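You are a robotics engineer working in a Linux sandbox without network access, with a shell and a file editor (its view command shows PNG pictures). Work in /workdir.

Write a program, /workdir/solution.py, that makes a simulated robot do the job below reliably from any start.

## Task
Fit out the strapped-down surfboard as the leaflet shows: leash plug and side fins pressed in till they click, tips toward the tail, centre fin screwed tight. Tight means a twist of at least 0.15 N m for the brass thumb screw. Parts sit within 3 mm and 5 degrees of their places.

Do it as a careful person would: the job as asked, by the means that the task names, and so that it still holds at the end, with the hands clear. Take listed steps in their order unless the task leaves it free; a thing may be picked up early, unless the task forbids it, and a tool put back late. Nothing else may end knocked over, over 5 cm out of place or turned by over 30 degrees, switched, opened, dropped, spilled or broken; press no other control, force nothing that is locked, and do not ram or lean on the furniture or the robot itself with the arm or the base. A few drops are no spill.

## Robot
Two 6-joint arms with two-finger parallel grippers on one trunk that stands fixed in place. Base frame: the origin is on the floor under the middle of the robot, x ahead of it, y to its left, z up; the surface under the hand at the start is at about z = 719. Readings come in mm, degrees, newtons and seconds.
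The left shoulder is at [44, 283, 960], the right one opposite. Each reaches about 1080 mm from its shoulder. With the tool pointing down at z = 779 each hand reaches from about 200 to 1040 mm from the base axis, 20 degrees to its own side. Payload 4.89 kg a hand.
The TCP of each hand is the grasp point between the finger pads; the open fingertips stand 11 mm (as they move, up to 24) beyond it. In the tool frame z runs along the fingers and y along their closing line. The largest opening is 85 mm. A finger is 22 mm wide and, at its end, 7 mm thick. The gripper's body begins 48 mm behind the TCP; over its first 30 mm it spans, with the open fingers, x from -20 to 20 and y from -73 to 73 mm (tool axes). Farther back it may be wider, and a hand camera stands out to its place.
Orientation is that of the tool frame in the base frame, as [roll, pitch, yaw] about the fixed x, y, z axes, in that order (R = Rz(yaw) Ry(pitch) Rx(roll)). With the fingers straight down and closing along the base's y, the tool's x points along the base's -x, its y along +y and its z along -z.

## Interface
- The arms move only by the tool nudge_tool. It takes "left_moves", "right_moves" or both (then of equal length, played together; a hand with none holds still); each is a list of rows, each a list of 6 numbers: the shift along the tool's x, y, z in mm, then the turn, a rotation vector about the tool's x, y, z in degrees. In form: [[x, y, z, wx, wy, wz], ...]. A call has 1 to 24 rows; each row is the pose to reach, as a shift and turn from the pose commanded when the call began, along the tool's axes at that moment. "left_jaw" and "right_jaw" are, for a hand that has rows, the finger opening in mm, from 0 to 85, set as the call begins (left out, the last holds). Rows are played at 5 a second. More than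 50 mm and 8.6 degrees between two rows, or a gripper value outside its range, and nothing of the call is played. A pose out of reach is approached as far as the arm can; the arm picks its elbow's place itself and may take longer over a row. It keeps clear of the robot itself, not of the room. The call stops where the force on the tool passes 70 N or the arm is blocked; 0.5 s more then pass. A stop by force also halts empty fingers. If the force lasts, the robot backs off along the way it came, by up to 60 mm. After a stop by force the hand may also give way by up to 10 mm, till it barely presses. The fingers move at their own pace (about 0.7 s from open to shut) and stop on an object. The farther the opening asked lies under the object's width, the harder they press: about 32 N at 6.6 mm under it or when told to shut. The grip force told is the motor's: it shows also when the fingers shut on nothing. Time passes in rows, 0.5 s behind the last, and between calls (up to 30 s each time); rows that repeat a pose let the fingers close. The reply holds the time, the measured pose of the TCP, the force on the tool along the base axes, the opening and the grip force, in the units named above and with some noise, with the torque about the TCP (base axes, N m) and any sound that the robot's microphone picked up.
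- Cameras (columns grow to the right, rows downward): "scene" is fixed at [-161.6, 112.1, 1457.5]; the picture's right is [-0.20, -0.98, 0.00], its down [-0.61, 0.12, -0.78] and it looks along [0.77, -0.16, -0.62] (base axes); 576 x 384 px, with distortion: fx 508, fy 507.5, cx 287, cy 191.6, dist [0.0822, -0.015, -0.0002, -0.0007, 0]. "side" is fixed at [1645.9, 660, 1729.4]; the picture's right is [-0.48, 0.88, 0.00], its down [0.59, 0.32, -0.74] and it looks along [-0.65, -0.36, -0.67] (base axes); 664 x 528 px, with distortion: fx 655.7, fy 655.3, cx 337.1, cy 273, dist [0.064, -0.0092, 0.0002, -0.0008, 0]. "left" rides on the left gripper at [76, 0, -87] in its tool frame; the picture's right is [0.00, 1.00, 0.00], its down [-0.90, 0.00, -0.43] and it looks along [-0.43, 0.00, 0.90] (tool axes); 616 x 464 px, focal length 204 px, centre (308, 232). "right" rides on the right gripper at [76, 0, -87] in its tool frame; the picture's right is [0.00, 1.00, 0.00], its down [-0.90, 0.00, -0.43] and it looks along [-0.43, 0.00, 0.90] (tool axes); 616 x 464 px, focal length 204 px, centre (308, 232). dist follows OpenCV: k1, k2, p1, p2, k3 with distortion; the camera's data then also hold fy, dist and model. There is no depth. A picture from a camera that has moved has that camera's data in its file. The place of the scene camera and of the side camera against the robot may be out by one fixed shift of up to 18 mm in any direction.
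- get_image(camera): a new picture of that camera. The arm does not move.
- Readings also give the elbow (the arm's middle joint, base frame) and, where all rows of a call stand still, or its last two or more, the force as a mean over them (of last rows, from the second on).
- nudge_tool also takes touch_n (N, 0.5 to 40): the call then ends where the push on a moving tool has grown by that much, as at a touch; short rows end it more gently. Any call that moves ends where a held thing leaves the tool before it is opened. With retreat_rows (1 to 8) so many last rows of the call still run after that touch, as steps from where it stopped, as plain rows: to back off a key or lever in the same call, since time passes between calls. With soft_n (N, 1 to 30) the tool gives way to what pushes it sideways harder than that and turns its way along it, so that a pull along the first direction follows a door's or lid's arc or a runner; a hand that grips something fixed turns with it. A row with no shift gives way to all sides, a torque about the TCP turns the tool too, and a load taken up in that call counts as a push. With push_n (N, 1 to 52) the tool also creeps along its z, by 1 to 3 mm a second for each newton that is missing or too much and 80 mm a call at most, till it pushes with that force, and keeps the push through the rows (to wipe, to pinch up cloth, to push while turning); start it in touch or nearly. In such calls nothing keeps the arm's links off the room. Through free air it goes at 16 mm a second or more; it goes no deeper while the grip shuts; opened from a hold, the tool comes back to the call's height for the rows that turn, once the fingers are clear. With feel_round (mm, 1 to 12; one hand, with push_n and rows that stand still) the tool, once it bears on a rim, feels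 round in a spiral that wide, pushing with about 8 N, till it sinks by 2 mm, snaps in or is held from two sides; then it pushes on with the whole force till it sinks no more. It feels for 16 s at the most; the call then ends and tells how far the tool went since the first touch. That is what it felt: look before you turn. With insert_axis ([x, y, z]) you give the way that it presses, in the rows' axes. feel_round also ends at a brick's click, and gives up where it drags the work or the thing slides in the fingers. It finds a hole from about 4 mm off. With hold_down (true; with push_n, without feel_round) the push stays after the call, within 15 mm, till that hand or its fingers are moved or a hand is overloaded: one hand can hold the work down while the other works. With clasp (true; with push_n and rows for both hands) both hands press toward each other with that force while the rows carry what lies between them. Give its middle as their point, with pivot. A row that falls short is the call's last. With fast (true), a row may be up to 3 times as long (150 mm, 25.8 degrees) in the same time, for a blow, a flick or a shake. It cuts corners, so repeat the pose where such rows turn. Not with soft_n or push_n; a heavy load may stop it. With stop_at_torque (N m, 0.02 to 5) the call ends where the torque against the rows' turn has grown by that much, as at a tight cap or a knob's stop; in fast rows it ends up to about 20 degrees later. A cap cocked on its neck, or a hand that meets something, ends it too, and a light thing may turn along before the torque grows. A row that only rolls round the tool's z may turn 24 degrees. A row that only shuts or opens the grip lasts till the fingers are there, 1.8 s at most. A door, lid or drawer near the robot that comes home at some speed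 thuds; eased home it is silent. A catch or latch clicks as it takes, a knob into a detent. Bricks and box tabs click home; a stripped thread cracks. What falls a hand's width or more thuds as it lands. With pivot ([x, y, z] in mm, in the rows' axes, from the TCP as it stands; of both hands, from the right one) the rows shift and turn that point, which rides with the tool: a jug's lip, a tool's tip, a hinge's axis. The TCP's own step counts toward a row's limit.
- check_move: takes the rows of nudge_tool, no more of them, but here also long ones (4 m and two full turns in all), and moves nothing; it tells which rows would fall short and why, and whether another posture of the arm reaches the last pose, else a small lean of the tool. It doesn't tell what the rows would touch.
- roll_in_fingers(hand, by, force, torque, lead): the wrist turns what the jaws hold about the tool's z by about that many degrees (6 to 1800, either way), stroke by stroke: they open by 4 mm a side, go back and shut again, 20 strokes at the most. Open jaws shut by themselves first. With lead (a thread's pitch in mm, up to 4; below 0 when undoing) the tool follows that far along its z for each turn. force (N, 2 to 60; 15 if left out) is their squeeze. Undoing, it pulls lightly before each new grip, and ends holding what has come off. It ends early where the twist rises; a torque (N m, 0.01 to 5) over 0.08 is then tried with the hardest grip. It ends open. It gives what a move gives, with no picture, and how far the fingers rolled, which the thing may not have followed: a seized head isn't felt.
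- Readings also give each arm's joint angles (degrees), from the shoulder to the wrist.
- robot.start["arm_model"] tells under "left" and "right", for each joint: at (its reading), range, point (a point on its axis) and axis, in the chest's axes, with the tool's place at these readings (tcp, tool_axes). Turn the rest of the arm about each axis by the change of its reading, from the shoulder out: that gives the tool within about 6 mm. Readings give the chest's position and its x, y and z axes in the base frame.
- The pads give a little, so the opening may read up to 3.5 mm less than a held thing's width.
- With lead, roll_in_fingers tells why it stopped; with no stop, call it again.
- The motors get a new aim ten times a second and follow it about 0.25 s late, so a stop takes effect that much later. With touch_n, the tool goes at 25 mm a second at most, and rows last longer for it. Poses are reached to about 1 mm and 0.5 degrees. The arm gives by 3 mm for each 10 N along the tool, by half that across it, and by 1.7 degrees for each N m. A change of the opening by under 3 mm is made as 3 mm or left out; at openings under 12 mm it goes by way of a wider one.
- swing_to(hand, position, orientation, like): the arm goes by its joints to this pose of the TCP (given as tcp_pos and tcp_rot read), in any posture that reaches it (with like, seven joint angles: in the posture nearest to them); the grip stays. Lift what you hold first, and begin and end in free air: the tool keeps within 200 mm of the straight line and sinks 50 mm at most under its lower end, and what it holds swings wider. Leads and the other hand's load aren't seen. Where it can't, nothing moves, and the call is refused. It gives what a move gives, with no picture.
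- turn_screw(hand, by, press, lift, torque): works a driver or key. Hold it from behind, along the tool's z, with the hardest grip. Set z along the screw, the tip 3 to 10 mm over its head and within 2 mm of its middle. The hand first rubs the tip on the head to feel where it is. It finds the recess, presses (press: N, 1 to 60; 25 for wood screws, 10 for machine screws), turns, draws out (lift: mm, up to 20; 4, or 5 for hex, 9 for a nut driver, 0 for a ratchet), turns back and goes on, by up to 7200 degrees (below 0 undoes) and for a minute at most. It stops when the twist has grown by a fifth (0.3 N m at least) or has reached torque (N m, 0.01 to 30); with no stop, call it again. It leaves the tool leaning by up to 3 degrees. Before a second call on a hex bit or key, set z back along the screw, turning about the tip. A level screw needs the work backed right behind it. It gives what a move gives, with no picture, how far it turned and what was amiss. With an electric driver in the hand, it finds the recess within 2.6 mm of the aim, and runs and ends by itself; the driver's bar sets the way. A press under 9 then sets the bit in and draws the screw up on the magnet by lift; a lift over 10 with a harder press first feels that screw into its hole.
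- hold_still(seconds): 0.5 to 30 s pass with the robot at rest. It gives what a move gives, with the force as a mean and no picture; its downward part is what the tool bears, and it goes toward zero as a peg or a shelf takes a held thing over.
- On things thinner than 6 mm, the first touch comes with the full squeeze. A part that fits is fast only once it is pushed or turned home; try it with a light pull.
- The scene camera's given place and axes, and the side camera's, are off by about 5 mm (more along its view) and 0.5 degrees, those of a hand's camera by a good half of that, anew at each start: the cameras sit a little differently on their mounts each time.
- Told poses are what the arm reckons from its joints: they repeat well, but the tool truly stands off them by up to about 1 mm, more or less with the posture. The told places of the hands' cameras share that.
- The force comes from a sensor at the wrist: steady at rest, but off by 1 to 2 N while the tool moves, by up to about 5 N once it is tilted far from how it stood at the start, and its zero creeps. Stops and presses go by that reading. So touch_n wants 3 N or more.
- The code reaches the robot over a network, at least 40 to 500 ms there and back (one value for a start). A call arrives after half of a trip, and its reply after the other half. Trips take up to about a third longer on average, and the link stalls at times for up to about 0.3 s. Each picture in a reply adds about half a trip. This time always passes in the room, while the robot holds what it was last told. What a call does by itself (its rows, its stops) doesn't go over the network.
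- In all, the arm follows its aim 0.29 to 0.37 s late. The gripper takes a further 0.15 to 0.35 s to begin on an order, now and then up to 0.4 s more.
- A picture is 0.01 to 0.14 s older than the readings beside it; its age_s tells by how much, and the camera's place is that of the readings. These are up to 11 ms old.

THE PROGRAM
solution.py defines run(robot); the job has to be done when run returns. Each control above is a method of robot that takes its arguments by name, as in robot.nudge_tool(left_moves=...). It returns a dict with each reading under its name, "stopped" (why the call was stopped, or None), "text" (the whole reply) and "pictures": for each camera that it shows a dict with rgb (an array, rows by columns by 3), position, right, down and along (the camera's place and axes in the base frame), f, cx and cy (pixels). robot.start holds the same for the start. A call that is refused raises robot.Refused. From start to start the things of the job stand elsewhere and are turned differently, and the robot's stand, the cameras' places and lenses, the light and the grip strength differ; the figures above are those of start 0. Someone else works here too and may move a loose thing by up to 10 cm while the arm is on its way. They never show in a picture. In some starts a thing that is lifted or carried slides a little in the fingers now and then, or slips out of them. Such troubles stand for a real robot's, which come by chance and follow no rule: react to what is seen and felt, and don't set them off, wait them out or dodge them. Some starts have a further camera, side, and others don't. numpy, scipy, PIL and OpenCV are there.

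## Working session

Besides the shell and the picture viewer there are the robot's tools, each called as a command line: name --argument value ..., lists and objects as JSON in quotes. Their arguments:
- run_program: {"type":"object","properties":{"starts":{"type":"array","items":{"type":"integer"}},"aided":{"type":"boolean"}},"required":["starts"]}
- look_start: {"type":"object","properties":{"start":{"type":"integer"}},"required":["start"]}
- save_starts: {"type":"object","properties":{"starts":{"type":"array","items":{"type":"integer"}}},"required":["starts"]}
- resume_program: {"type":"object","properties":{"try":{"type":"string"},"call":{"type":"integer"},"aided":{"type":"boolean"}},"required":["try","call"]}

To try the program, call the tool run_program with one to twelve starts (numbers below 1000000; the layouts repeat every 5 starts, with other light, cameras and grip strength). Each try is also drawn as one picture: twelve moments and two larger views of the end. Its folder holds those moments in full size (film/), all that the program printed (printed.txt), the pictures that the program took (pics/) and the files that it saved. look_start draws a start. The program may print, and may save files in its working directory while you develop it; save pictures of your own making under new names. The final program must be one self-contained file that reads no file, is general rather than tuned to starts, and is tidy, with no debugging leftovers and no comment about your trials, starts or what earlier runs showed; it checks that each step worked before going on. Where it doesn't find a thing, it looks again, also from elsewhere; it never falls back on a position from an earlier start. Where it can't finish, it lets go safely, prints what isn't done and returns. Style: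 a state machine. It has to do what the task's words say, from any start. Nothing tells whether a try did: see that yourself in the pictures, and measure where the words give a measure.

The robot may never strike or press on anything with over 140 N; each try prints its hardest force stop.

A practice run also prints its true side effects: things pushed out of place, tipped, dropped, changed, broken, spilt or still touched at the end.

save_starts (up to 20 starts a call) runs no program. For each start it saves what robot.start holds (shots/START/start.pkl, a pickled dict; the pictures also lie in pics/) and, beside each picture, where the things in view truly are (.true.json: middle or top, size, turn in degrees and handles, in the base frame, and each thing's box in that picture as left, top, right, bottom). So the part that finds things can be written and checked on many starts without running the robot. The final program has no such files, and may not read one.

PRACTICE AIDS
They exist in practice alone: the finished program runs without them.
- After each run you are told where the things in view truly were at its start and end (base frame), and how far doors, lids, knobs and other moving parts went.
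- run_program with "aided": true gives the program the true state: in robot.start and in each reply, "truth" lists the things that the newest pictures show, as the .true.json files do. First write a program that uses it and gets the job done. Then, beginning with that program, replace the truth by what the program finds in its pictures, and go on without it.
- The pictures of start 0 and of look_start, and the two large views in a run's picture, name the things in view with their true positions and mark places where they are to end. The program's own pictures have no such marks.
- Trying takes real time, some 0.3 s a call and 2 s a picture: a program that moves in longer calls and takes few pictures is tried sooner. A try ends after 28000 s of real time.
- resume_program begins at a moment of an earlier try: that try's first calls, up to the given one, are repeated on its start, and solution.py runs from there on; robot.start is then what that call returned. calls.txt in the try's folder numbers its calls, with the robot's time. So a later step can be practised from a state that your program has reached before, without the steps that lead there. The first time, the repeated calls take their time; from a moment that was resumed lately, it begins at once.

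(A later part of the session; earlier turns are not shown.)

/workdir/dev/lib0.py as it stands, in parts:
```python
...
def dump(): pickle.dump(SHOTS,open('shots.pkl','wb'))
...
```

View /tmp/a.png

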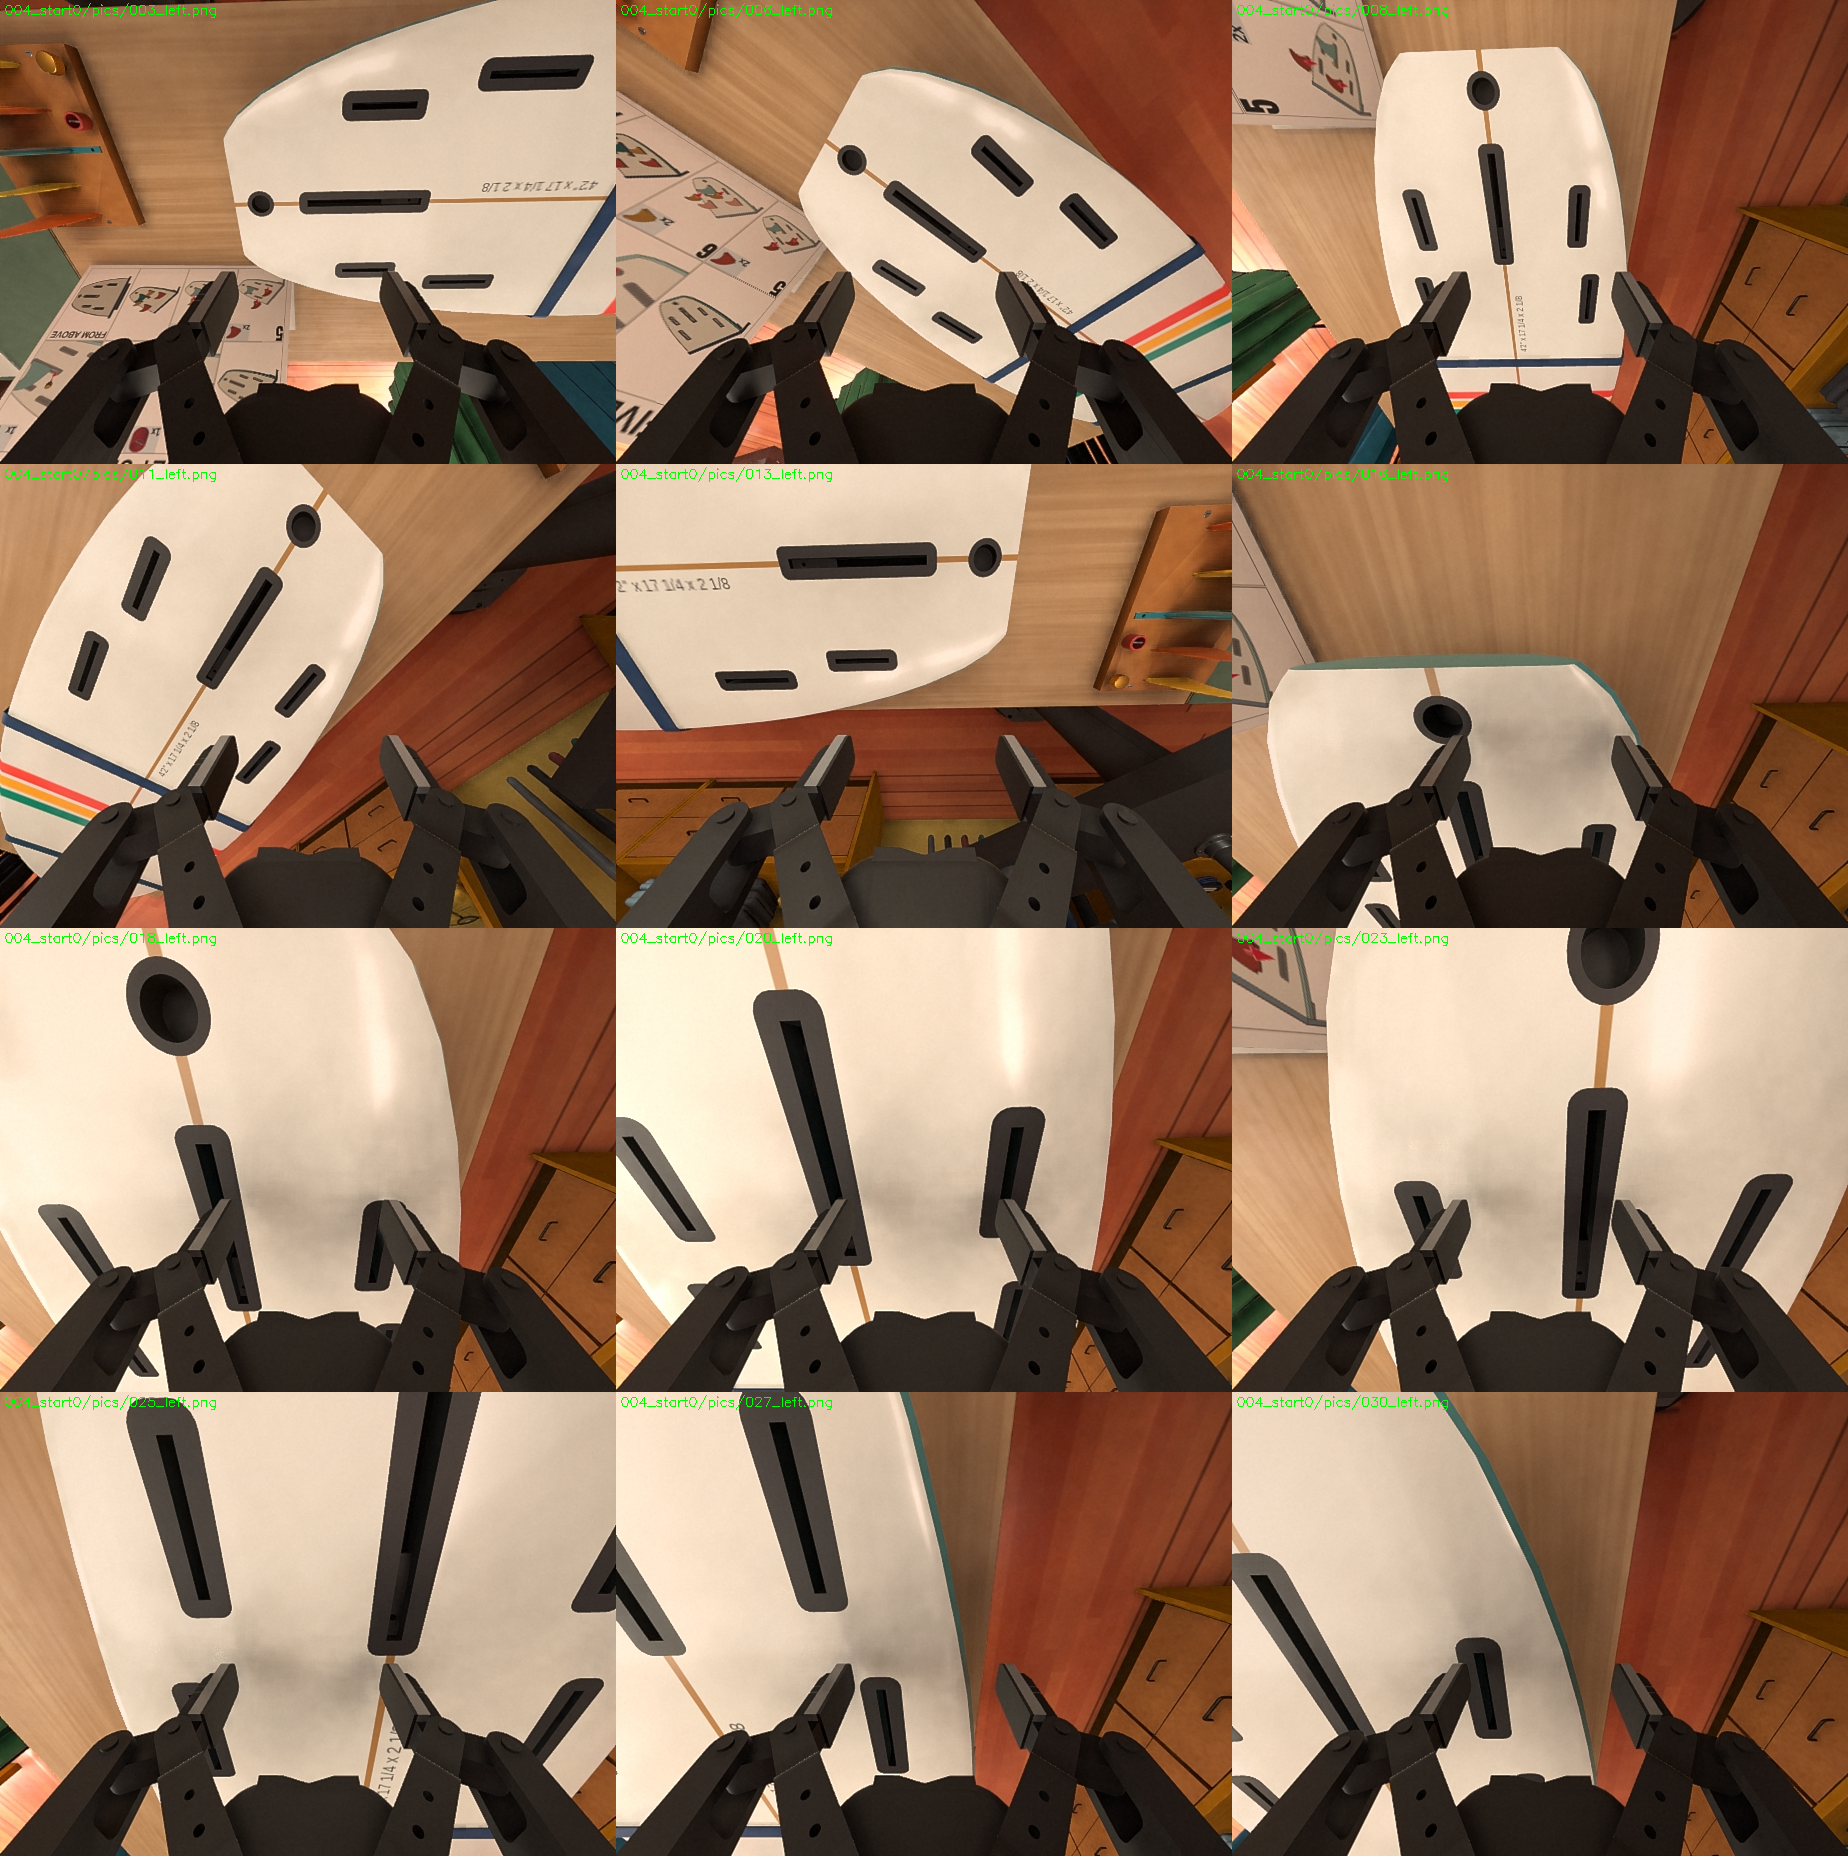

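View /tmp/b.png

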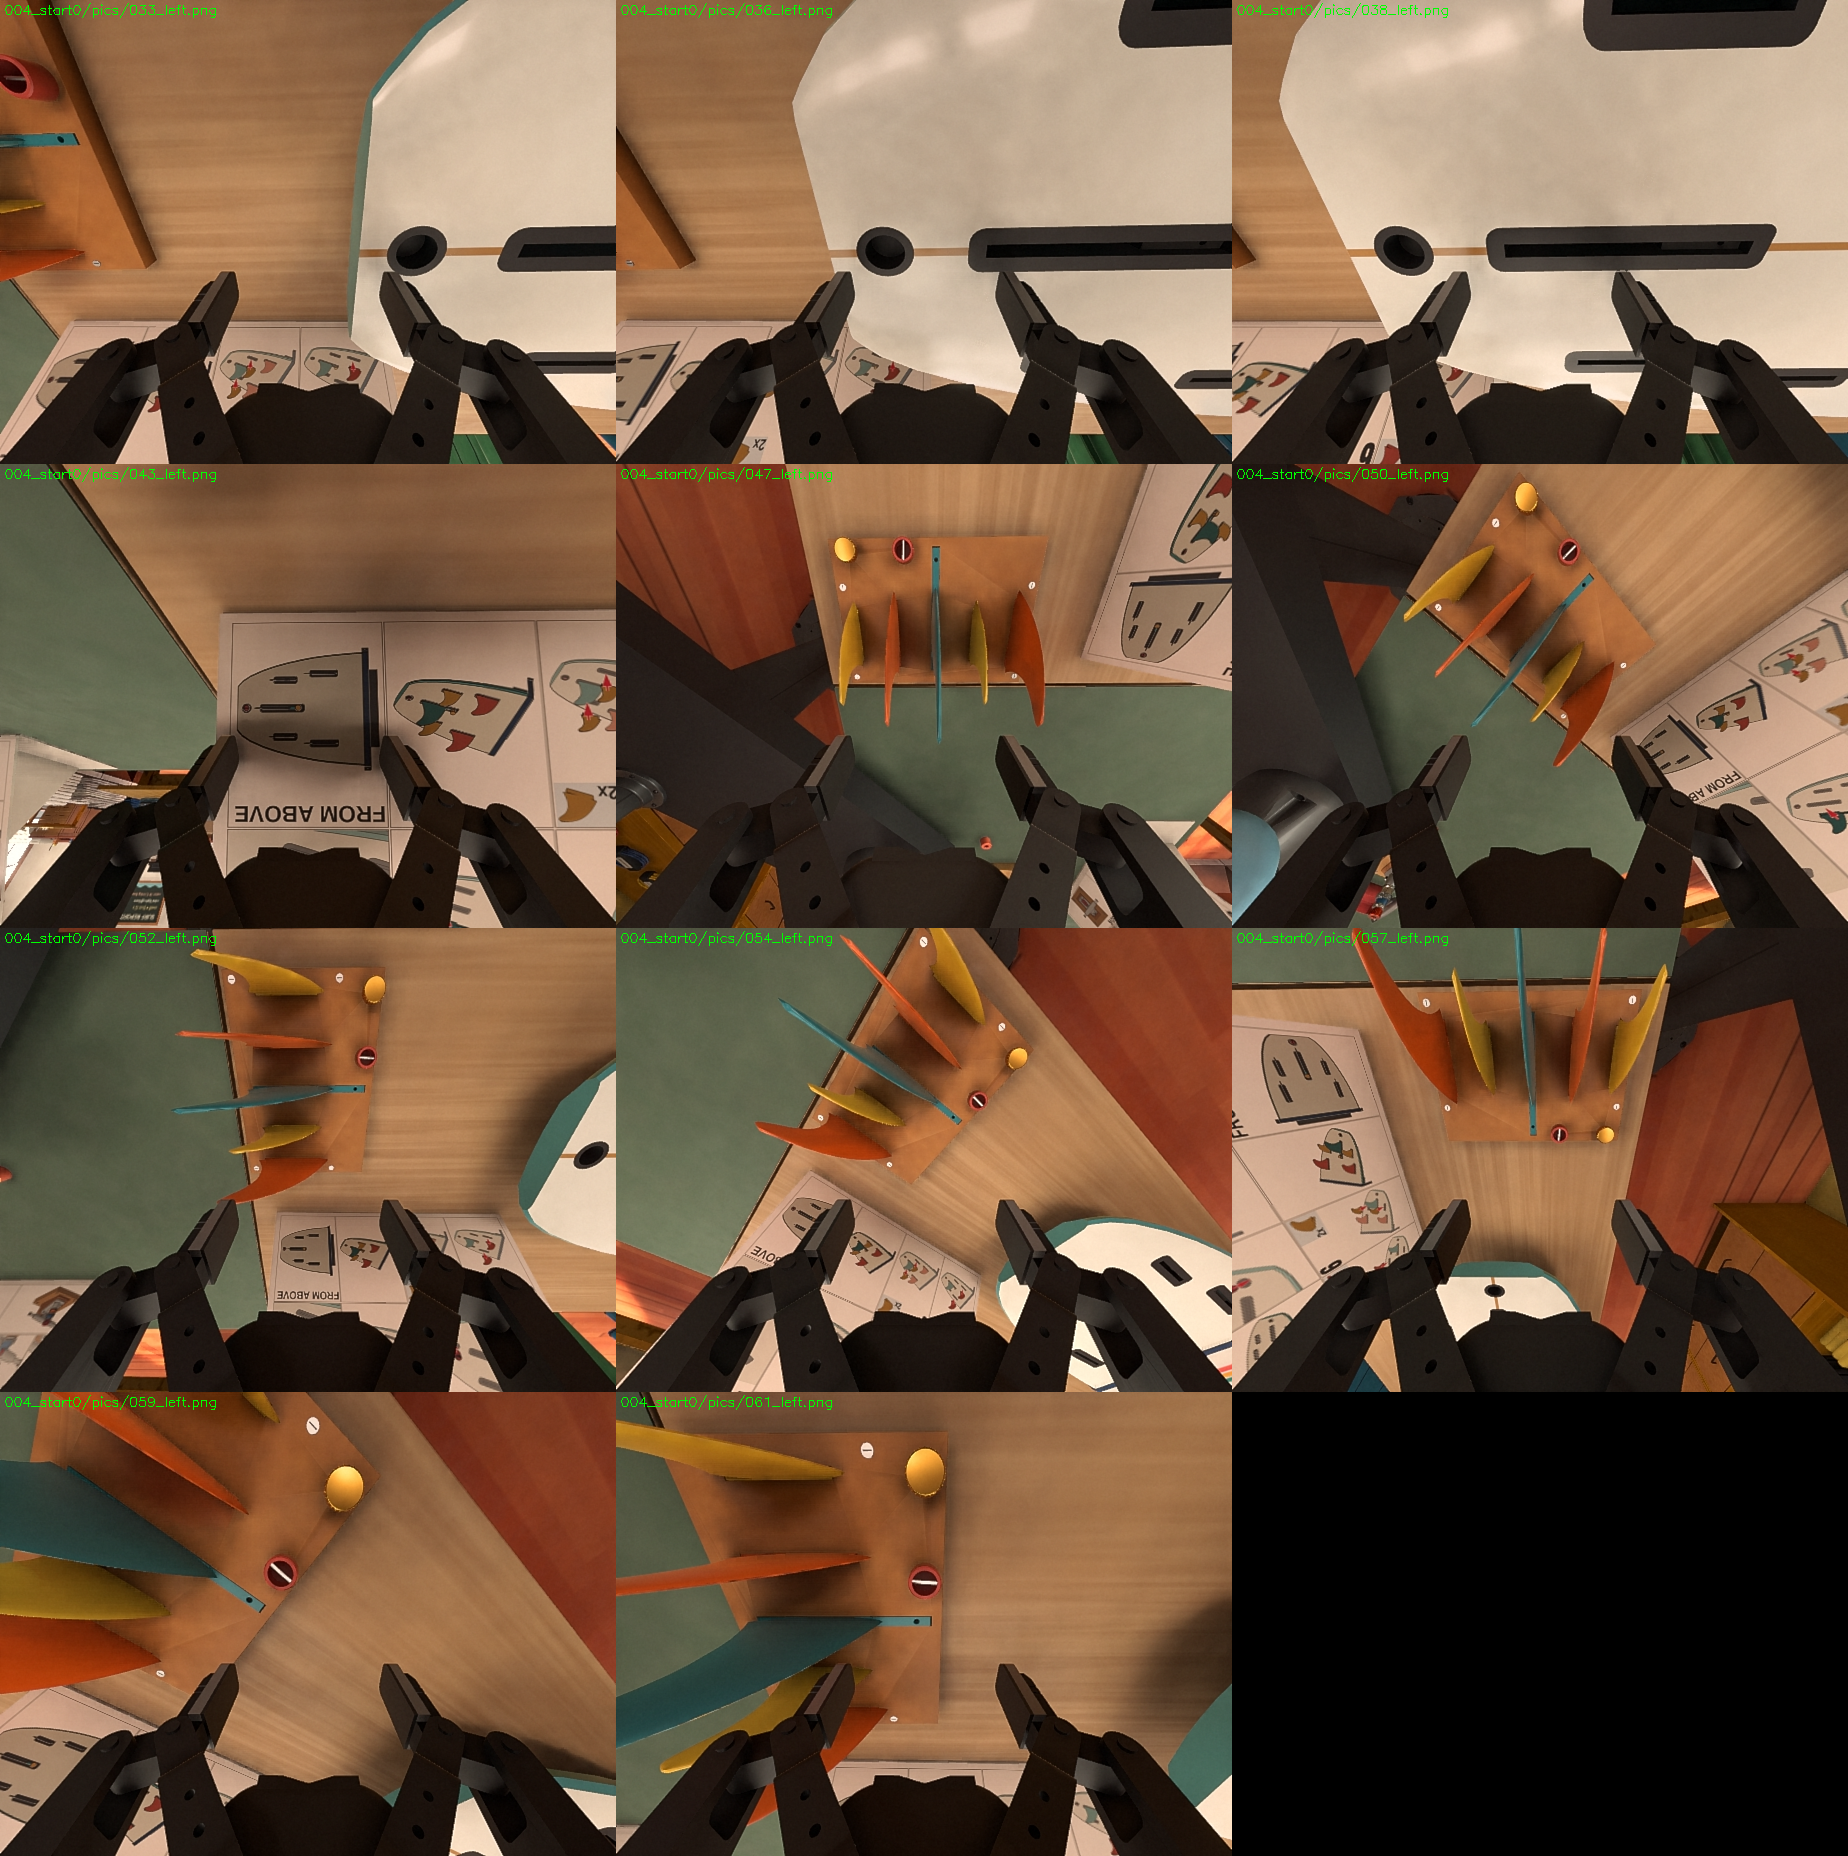

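```bash
cd /workdir; cat > dev/vis0.py <<'E'
import numpy as np, cv2, pickle
from scipy.spatial.transform import Rotation as Rot
from scipy.optimize import least_squares
from scipy import ndimage as ndi
def campose(d,m=None):
    R=np.c_[d['right'],d['down'],d['along']]; U,_,V=np.linalg.svd(R); R=U@V; p=np.array(d['position'],float)
    if m is not None: p=p+R@m[:3]; R=R@Rot.from_rotvec(m[3:6],degrees=True).as_matrix()
    return p,R
def proj(d,P,m=None):
    p,R=campose(d,m); q=(P-p)@R; x=q[...,0]/q[...,2]; y=q[...,1]/q[...,2]
    f=d['f']*(1+(m[6] if m is not None and len(m)>6 else 0))
    if m is not None and len(m)>7:
        k=1+m[7]*(x*x+y*y); x=x*k;y=y*k
    return np.stack([x*f+d['cx'],y*f+d['cy']],-1)+(m[8:10] if m is not None and len(m)>8 else OFF)
OFF=-0.5
def back(d,uv,z,m=None):
    p,R=campose(d,m); uv=np.array(uv,float)-OFF; r=np.stack([(uv[...,0]-d['cx'])/d['f'],(uv[...,1]-d['cy'])/d['f'],np.ones(uv.shape[:-1])],-1)@R.T
    return p+r*((z-p[2])/r[...,2:3])
def tri(obs,m=None):
    A=np.zeros((3,3));b=np.zeros(3)
    for d,uv in obs:
        p,_=campose(d,m); r=back(d,uv,0,m)-p; r/=np.linalg.norm(r); M=np.eye(3)-np.outer(r,r); A+=M;b+=M@p
    return np.linalg.solve(A,b)
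def ortho(d,o,ex,ey,xr,yr,res,m=None):
    X,Y=np.meshgrid(np.arange(xr[0],xr[1],res),np.arange(yr[1],yr[0],-res))
    P=o+X[...,None]*ex+Y[...,None]*ey; uv=proj(d,P,m).astype(np.float32)
    return cv2.remap(d['rgb'],uv[...,0],uv[...,1],cv2.INTER_CUBIC)
def dirv(a): return np.array([np.cos(np.radians(a)),np.sin(np.radians(a)),0])
def Rz(a): return Rot.from_euler('z',a,degrees=True).as_matrix()
def save(f,im): cv2.imwrite(f,np.ascontiguousarray(im[...,::-1]))
def grid(im,xr,yr,res,step=10):
    im=im.copy()
    for x in range(int(np.ceil(xr[0]/step))*step,int(xr[1]),step):
        c=int(round((x-xr[0])/res))
        if c<im.shape[1]: im[::4,c]=(0,255,0); cv2.putText(im,str(x),(c+1,10),0,0.33,(0,255,0),1)
    for y in range(int(np.ceil(yr[0]/step))*step,int(yr[1]),step):
        c=int(round((yr[1]-y)/res))
        if c<im.shape[0]: im[c,::4]=(0,255,0); cv2.putText(im,str(y),(0,c-1),0,0.33,(0,255,0),1)
    return im
E
cat > /tmp/b.py <<'E'
import sys; sys.path.insert(0,'dev')
from vis0 import *
S=pickle.load(open('runs/004_start0/shots.pkl','rb'))
cup=tri([(S[0],(260,203)),(S[1],(851-616,160)),(S[2],(1483-1232,90)),(S[3],(303,526-464)),(S[4],(985-616,557-464))]);print(cup)
e=back(S[0],(590,198.5),cup[2]); yaw=np.degrees(np.arctan2(*(cup-e)[1::-1]));print(yaw)
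xr,yr=(-340,50),(-150,150)
a=grid(ortho(S[1],cup,dirv(yaw),dirv(yaw+90),xr,yr,0.25),xr,yr,0.25,20)
save('/tmp/a.png',a)
save('/tmp/b.png',cv2.resize(S[15]['rgb'][175:315,225:400],None,fx=7,fy=7,interpolation=cv2.INTER_CUBIC))
E
python3 /tmp/b.py
```

```text
[709.11402882 121.88187964 857.74778708]
-128.99944852251025
```

View /tmp/a.png

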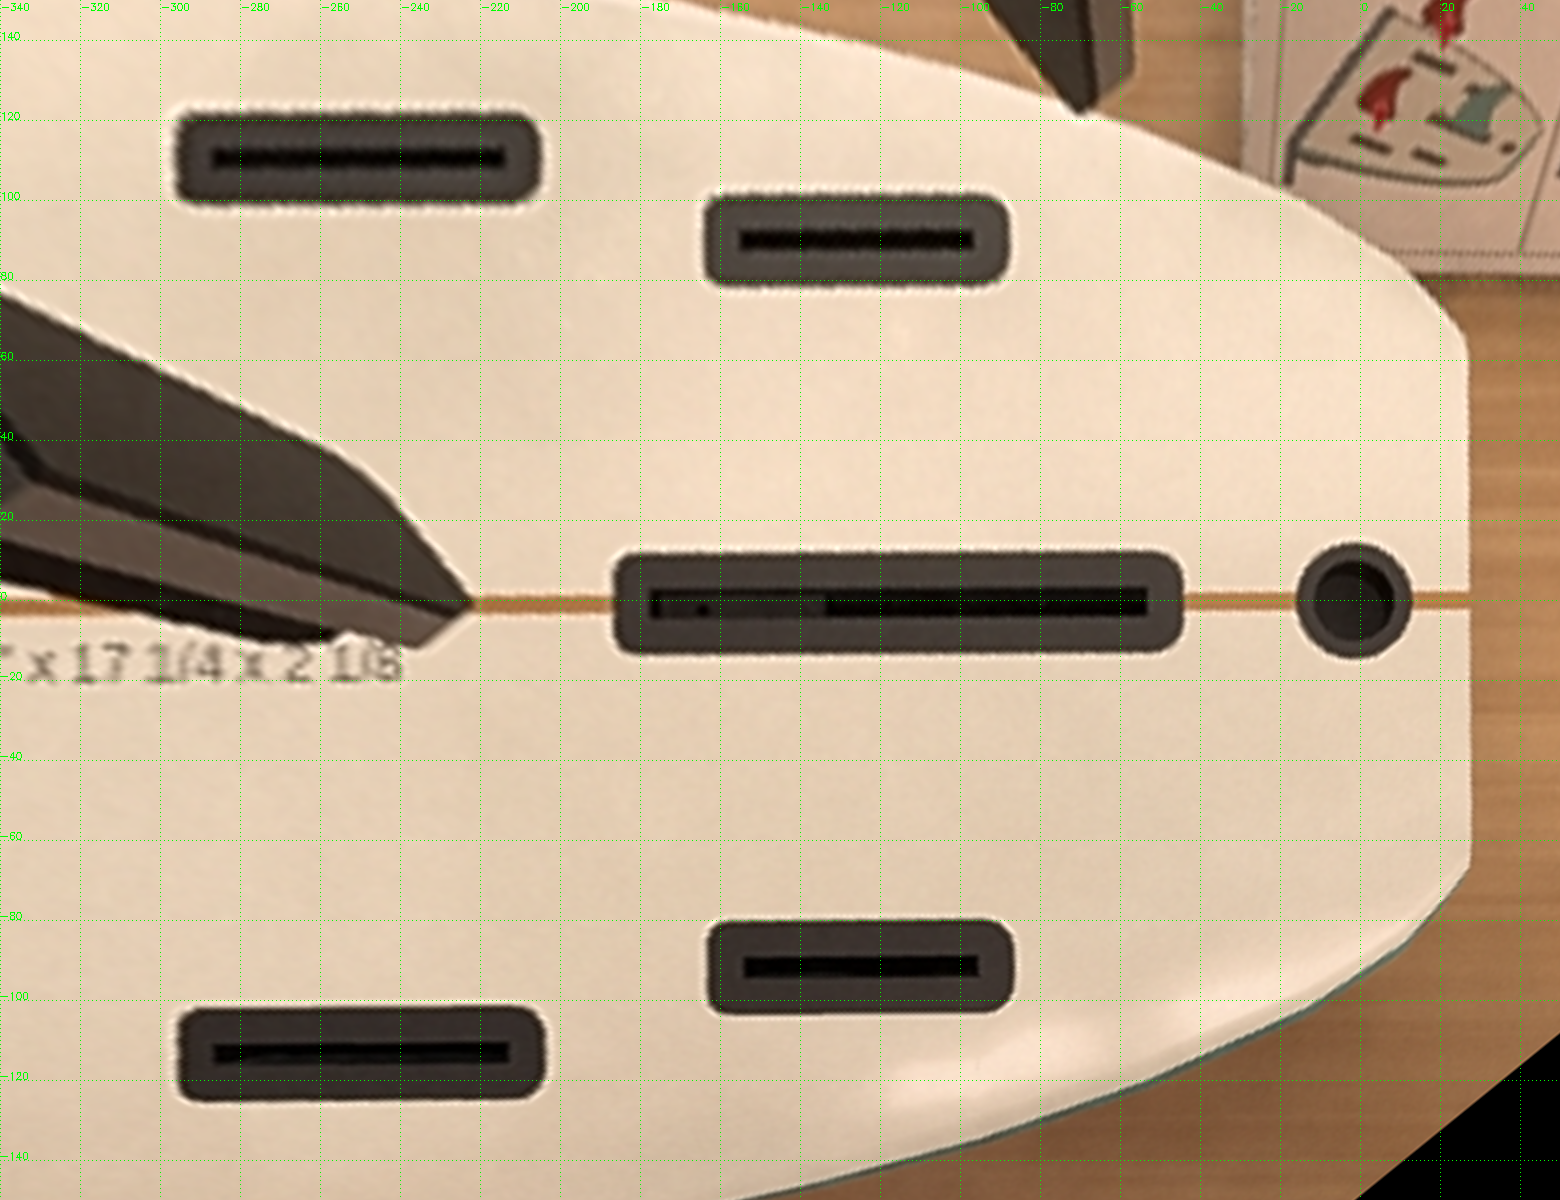

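View /tmp/b.png

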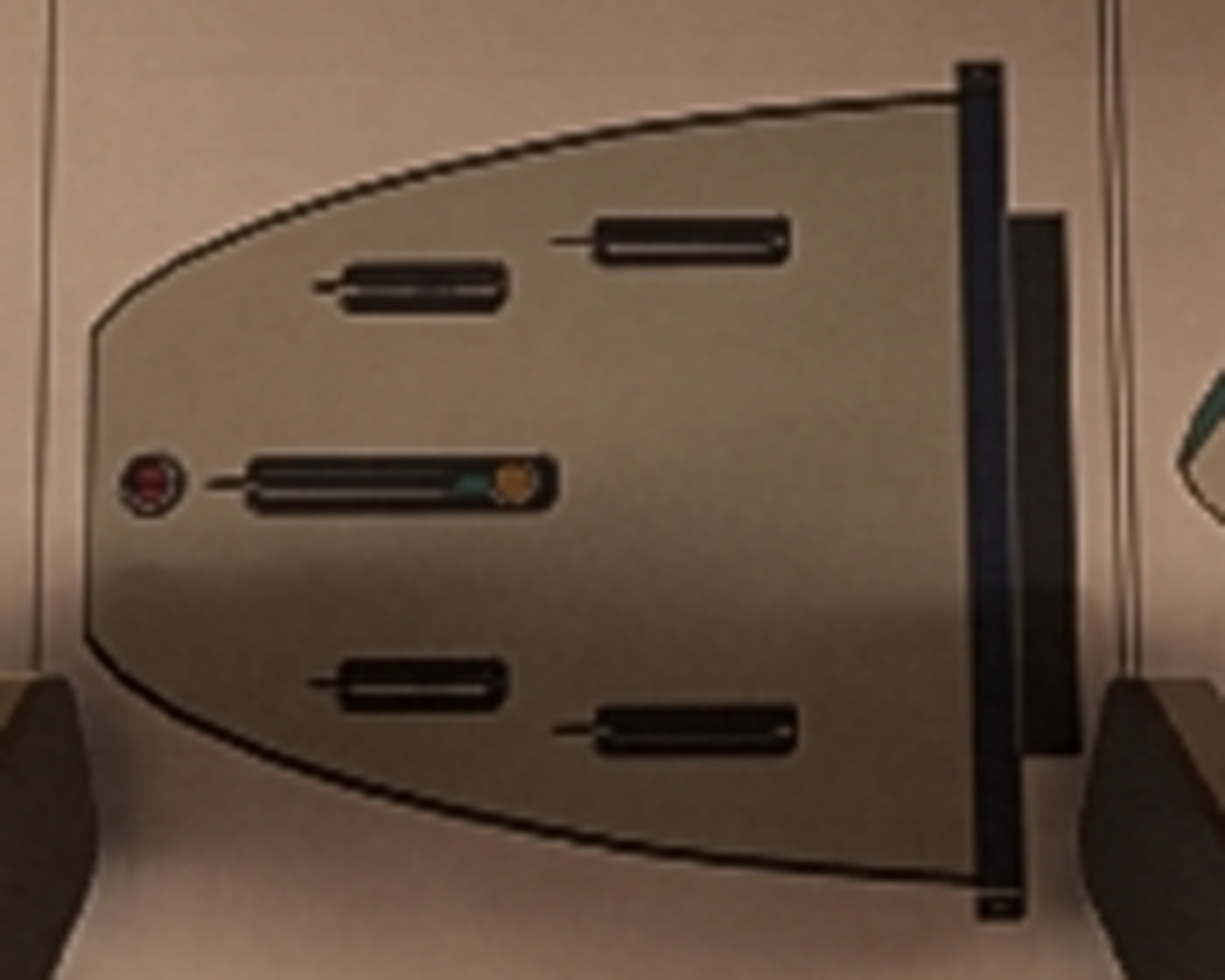

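```bash
cd /workdir; cat > /tmp/b.py <<'E'
import sys; sys.path.insert(0,'dev')
from vis0 import *
np.set_printoptions(precision=3,suppress=True,linewidth=150)
S=pickle.load(open('runs/004_start0/shots.pkl','rb'))
cup=tri([(S[0],(260,203)),(S[5],(1442-1232,720-464)),(S[6],(168,1006-928)),(S[12],(417,251)),(S[14],(1404-1232,251))]);print(cup)
k=(S[1]['position'][2]-cup[2])/(S[1]['position'][2]-857.7);print(k)
# gripper mask
G=np.max([cv2.cvtColor(d['rgb'],cv2.COLOR_RGB2GRAY) for d in S],0)
mask=np.zeros((464,616),np.uint8)
half=np.array([(0,455),(95,335),(165,320),(213,262),(246,262),(246,305),(222,365),(228,385),(255,374),(308,374)])
cv2.fillPoly(mask,[np.vstack([half,np.c_[616-half[::-1,0],half[::-1,1]],[(616,464),(0,464)]])],1)
def rr(cx,cy,L,W,r,n=None):
    P=[];N=[]
    for s in (1,-1):
        for t in np.linspace(-1,1,24): P.append((t*(L/2-r),s*W/2));N.append((0,s))
        for t in np.linspace(-1,1,6): P.append((s*L/2,t*(W/2-r)));N.append((s,0))
    for sx in (1,-1):
        for sy in (1,-1):
            for a in (0.4,0.785,1.17): P.append((sx*(L/2-r+r*np.cos(a)),sy*(W/2-r+r*np.sin(a))));N.append((sx*np.cos(a),sy*np.sin(a)))
    return np.array(P)+(cx,cy),np.array(N,float)
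def model(g):
    a=np.linspace(0,2*np.pi,32,endpoint=False)+0.1; a=a[np.abs(np.sin(a))>0.3]; c=np.c_[np.cos(a),np.sin(a)]
    parts=[(c*g[0],c),rr(g[1],0,g[2],g[3],g[4])]
    for s in(1,-1): parts+= [rr(g[5],s*g[6],g[7],g[8],g[4]),rr(g[9],s*g[10],g[11],g[12],g[4])]
    P=np.vstack([p for p,n in parts]);N=np.vstack([n for p,n in parts])
    return np.c_[P,np.zeros(len(P))],np.c_[N,np.zeros(len(P))]
g=np.array([14.4,-114,142,25.4,6,-124,91,76,23,-248,112,91,23])*k
x=np.r_[cup,-129,0,0,np.zeros(10),0,g]
V=S[:15]
def world(x):
    P,N=model(x[17:]); R=Rot.from_euler('zxy',x[3:6],degrees=True).as_matrix(); return P@R.T+x[:3],N@R.T
def run(x,free,rngs):
  for rng in rngs:
    P,N=world(x); obs=[]
    for d in V:
        uv=proj(d,P,x[6:16]); T=proj(d,P+0.1*np.cross([0,0,1],N),x[6:16])-uv; n=np.c_[T[:,1],-T[:,0]]; n/=np.linalg.norm(n,axis=1)[:,None]
        n*=np.sign(np.sum(n*(proj(d,P+0.1*N,x[6:16])-uv),1))[:,None]
        ts=np.arange(-rng,rng+.01,0.25); q=uv[:,None]+ts[None,:,None]*n[:,None]
        gr=d['rgb'][...,1].astype(float); gr=ndi.gaussian_filter(gr,0.6)
        pr=ndi.map_coordinates(gr,[q[...,1],q[...,0]],order=3,mode='nearest'); bad=ndi.map_coordinates(mask,[q[...,1],q[...,0]],order=0,cval=1).max(1)>0
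        dg=np.gradient(pr,axis=1); i=np.clip(dg.argmax(1),1,len(ts)-2); r=np.arange(len(i)); a,b,c=dg[r,i-1],dg[r,i],dg[r,i+1]
        t=ts[i]+0.25*np.clip(0.5*(a-c)/(a-2*b+c-1e-9),-1,1); ok=~bad&(b>6)
        obs.append((ok,uv+t[:,None]*n,n))
    def res(y,split=False):
        z=x.copy(); z[free]=y; P,N=world(z)
        o=[np.sum((proj(d,P,z[6:16])-e)*n,1)[ok]+z[16] for d,(ok,e,n) in zip(V,obs)]
        return o if split else np.concatenate(o)
    s=least_squares(res,x[free],loss='soft_l1',f_scale=0.3,x_scale='jac'); x=x.copy(); x[free]=s.x
  print('rms',np.array([np.sqrt(np.mean(np.minimum(r**2,4))) for r in res(s.x,True)]));print('pose',x[:6],'\nmount',x[6:16],'bias',x[16],'\ng',x[17:]); return x
x=run(x,[0,1,2,3,6,7,8,9,10,11,16]+list(range(17,30)),(10,8,5,3,3))
pickle.dump(x,open('dev/x0.pkl','wb'))
x2=run(x,list(range(30)),(3,3))
xr,yr=(-260,30),(-25,25)
ims=[grid(np.clip(ortho(S[i],x[:3],dirv(x[3]),dirv(x[3]+90),xr,yr,0.16,x[6:16])*2.5,0,255).astype(np.uint8),xr,yr,0.16,10) for i in (6,8,9,4)]
save('/tmp/a.png',np.vstack(ims))
E
python3 /tmp/b.py
```

```text
[713.259 106.615 812.103]
1.2102214587153652
rms [0.233 0.18  0.208 0.227 0.224 0.307 0.302 0.329 0.27  0.4   0.36  0.302 0.486 0.349 0.337]
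pose [ 710.485  105.867  787.387 -128.834    0.       0.   ] 
mount [  0.304 -14.03   20.392  -0.003  -0.391  -0.006   0.      0.      0.      0.   ] bias -0.2220864924126804 
g [  17.94  -138.291  173.391   31.732    9.642 -150.212  110.037   93.685   29.192 -300.229  135.047  111.474   29.126]
rms [0.206 0.158 0.154 0.152 0.213 0.157 0.26  0.325 0.242 0.368 0.309 0.276 0.421 0.303 0.318]
pose [ 710.402  105.763  808.884 -128.879   -0.045    0.005] 
mount [ 0.062 -4.993  0.983  0.104 -0.463  0.052  0.     0.    -0.525 -0.676] bias -0.23227040200320395 
g [  17.968 -138.349  173.632   31.769    9.794 -150.313  110.086   93.892   29.205 -300.599  135.11   111.764   29.168]
```

View /tmp/a.png

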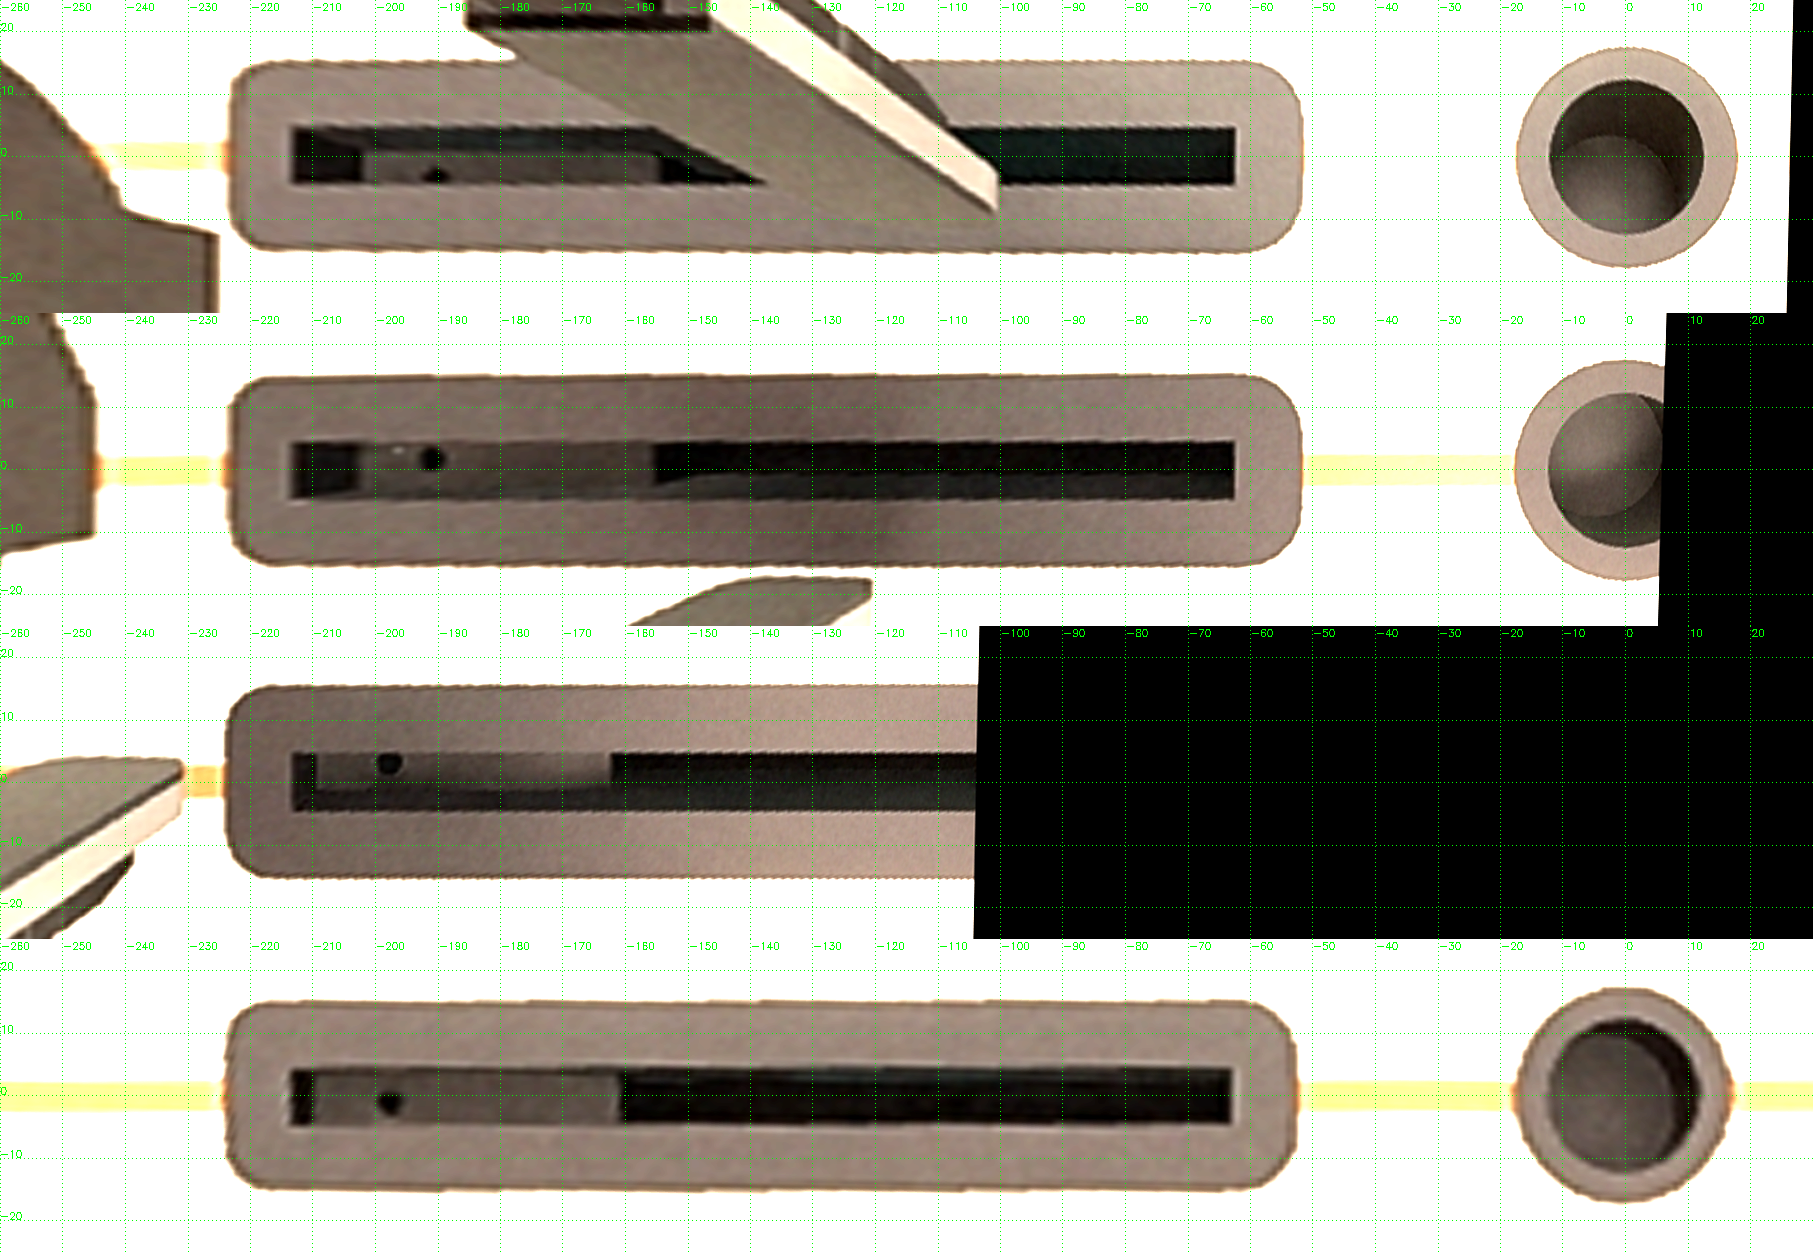

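```bash
cd /workdir; cat > /tmp/c.py <<'E'
import sys; sys.path.insert(0,'dev')
from vis0 import *
np.set_printoptions(precision=2,suppress=True,linewidth=150)
S=pickle.load(open('runs/004_start0/shots.pkl','rb'))
m=np.array([0.3,-3.7,-1.2,0,-0.39,0])
hole=tri([(S[12],(61,139)),(S[16],(936-616,560-464)),(S[18],(355,1089-928)),(S[21],(249,1600-1392)),(S[22],(916.5-616,1621.5-1392))],m);print(hole)
ex,ey=dirv(-128.85),dirv(-38.85)
xr,yr=(-40,190),(-150,150)
ims=[grid(ortho(S[i],hole,ex,ey,xr,yr,0.3,m),xr,yr,0.3,20) for i in (16,20)]
save('/tmp/a.png',np.hstack(ims))
xr,yr=(-20,190),(-20,150)
s0=pickle.load(open('shots/0/start.pkl','rb'))['pictures']
ims=[grid(ortho(d,hole+ey*y,ex,np.array([0,0,1.]),xr,yr,0.35,mm),xr,yr,0.35,20) for d,y,mm in ((s0['scene'],-106,None),(s0['scene'],-53,None),(s0['scene'],0,None),(s0['right'],106,None),(S[21],0,m),(S[19],106,m))]
save('/tmp/b.png',np.vstack([np.hstack(ims[:3]),np.hstack(ims[3:])]))
ims=[pickle.load(open(f'shots/{i}/start.pkl','rb'))['pictures']['left']['rgb'][250:420,160:460] for i in range(9)]
save('/tmp/c.png',cv2.resize(np.vstack([np.hstack(ims[j*3:j*3+3]) for j in range(3)]),None,fx=2,fy=2))
E
python3 /tmp/c.py
```

```text
[490.29 -59.2  739.09]
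```

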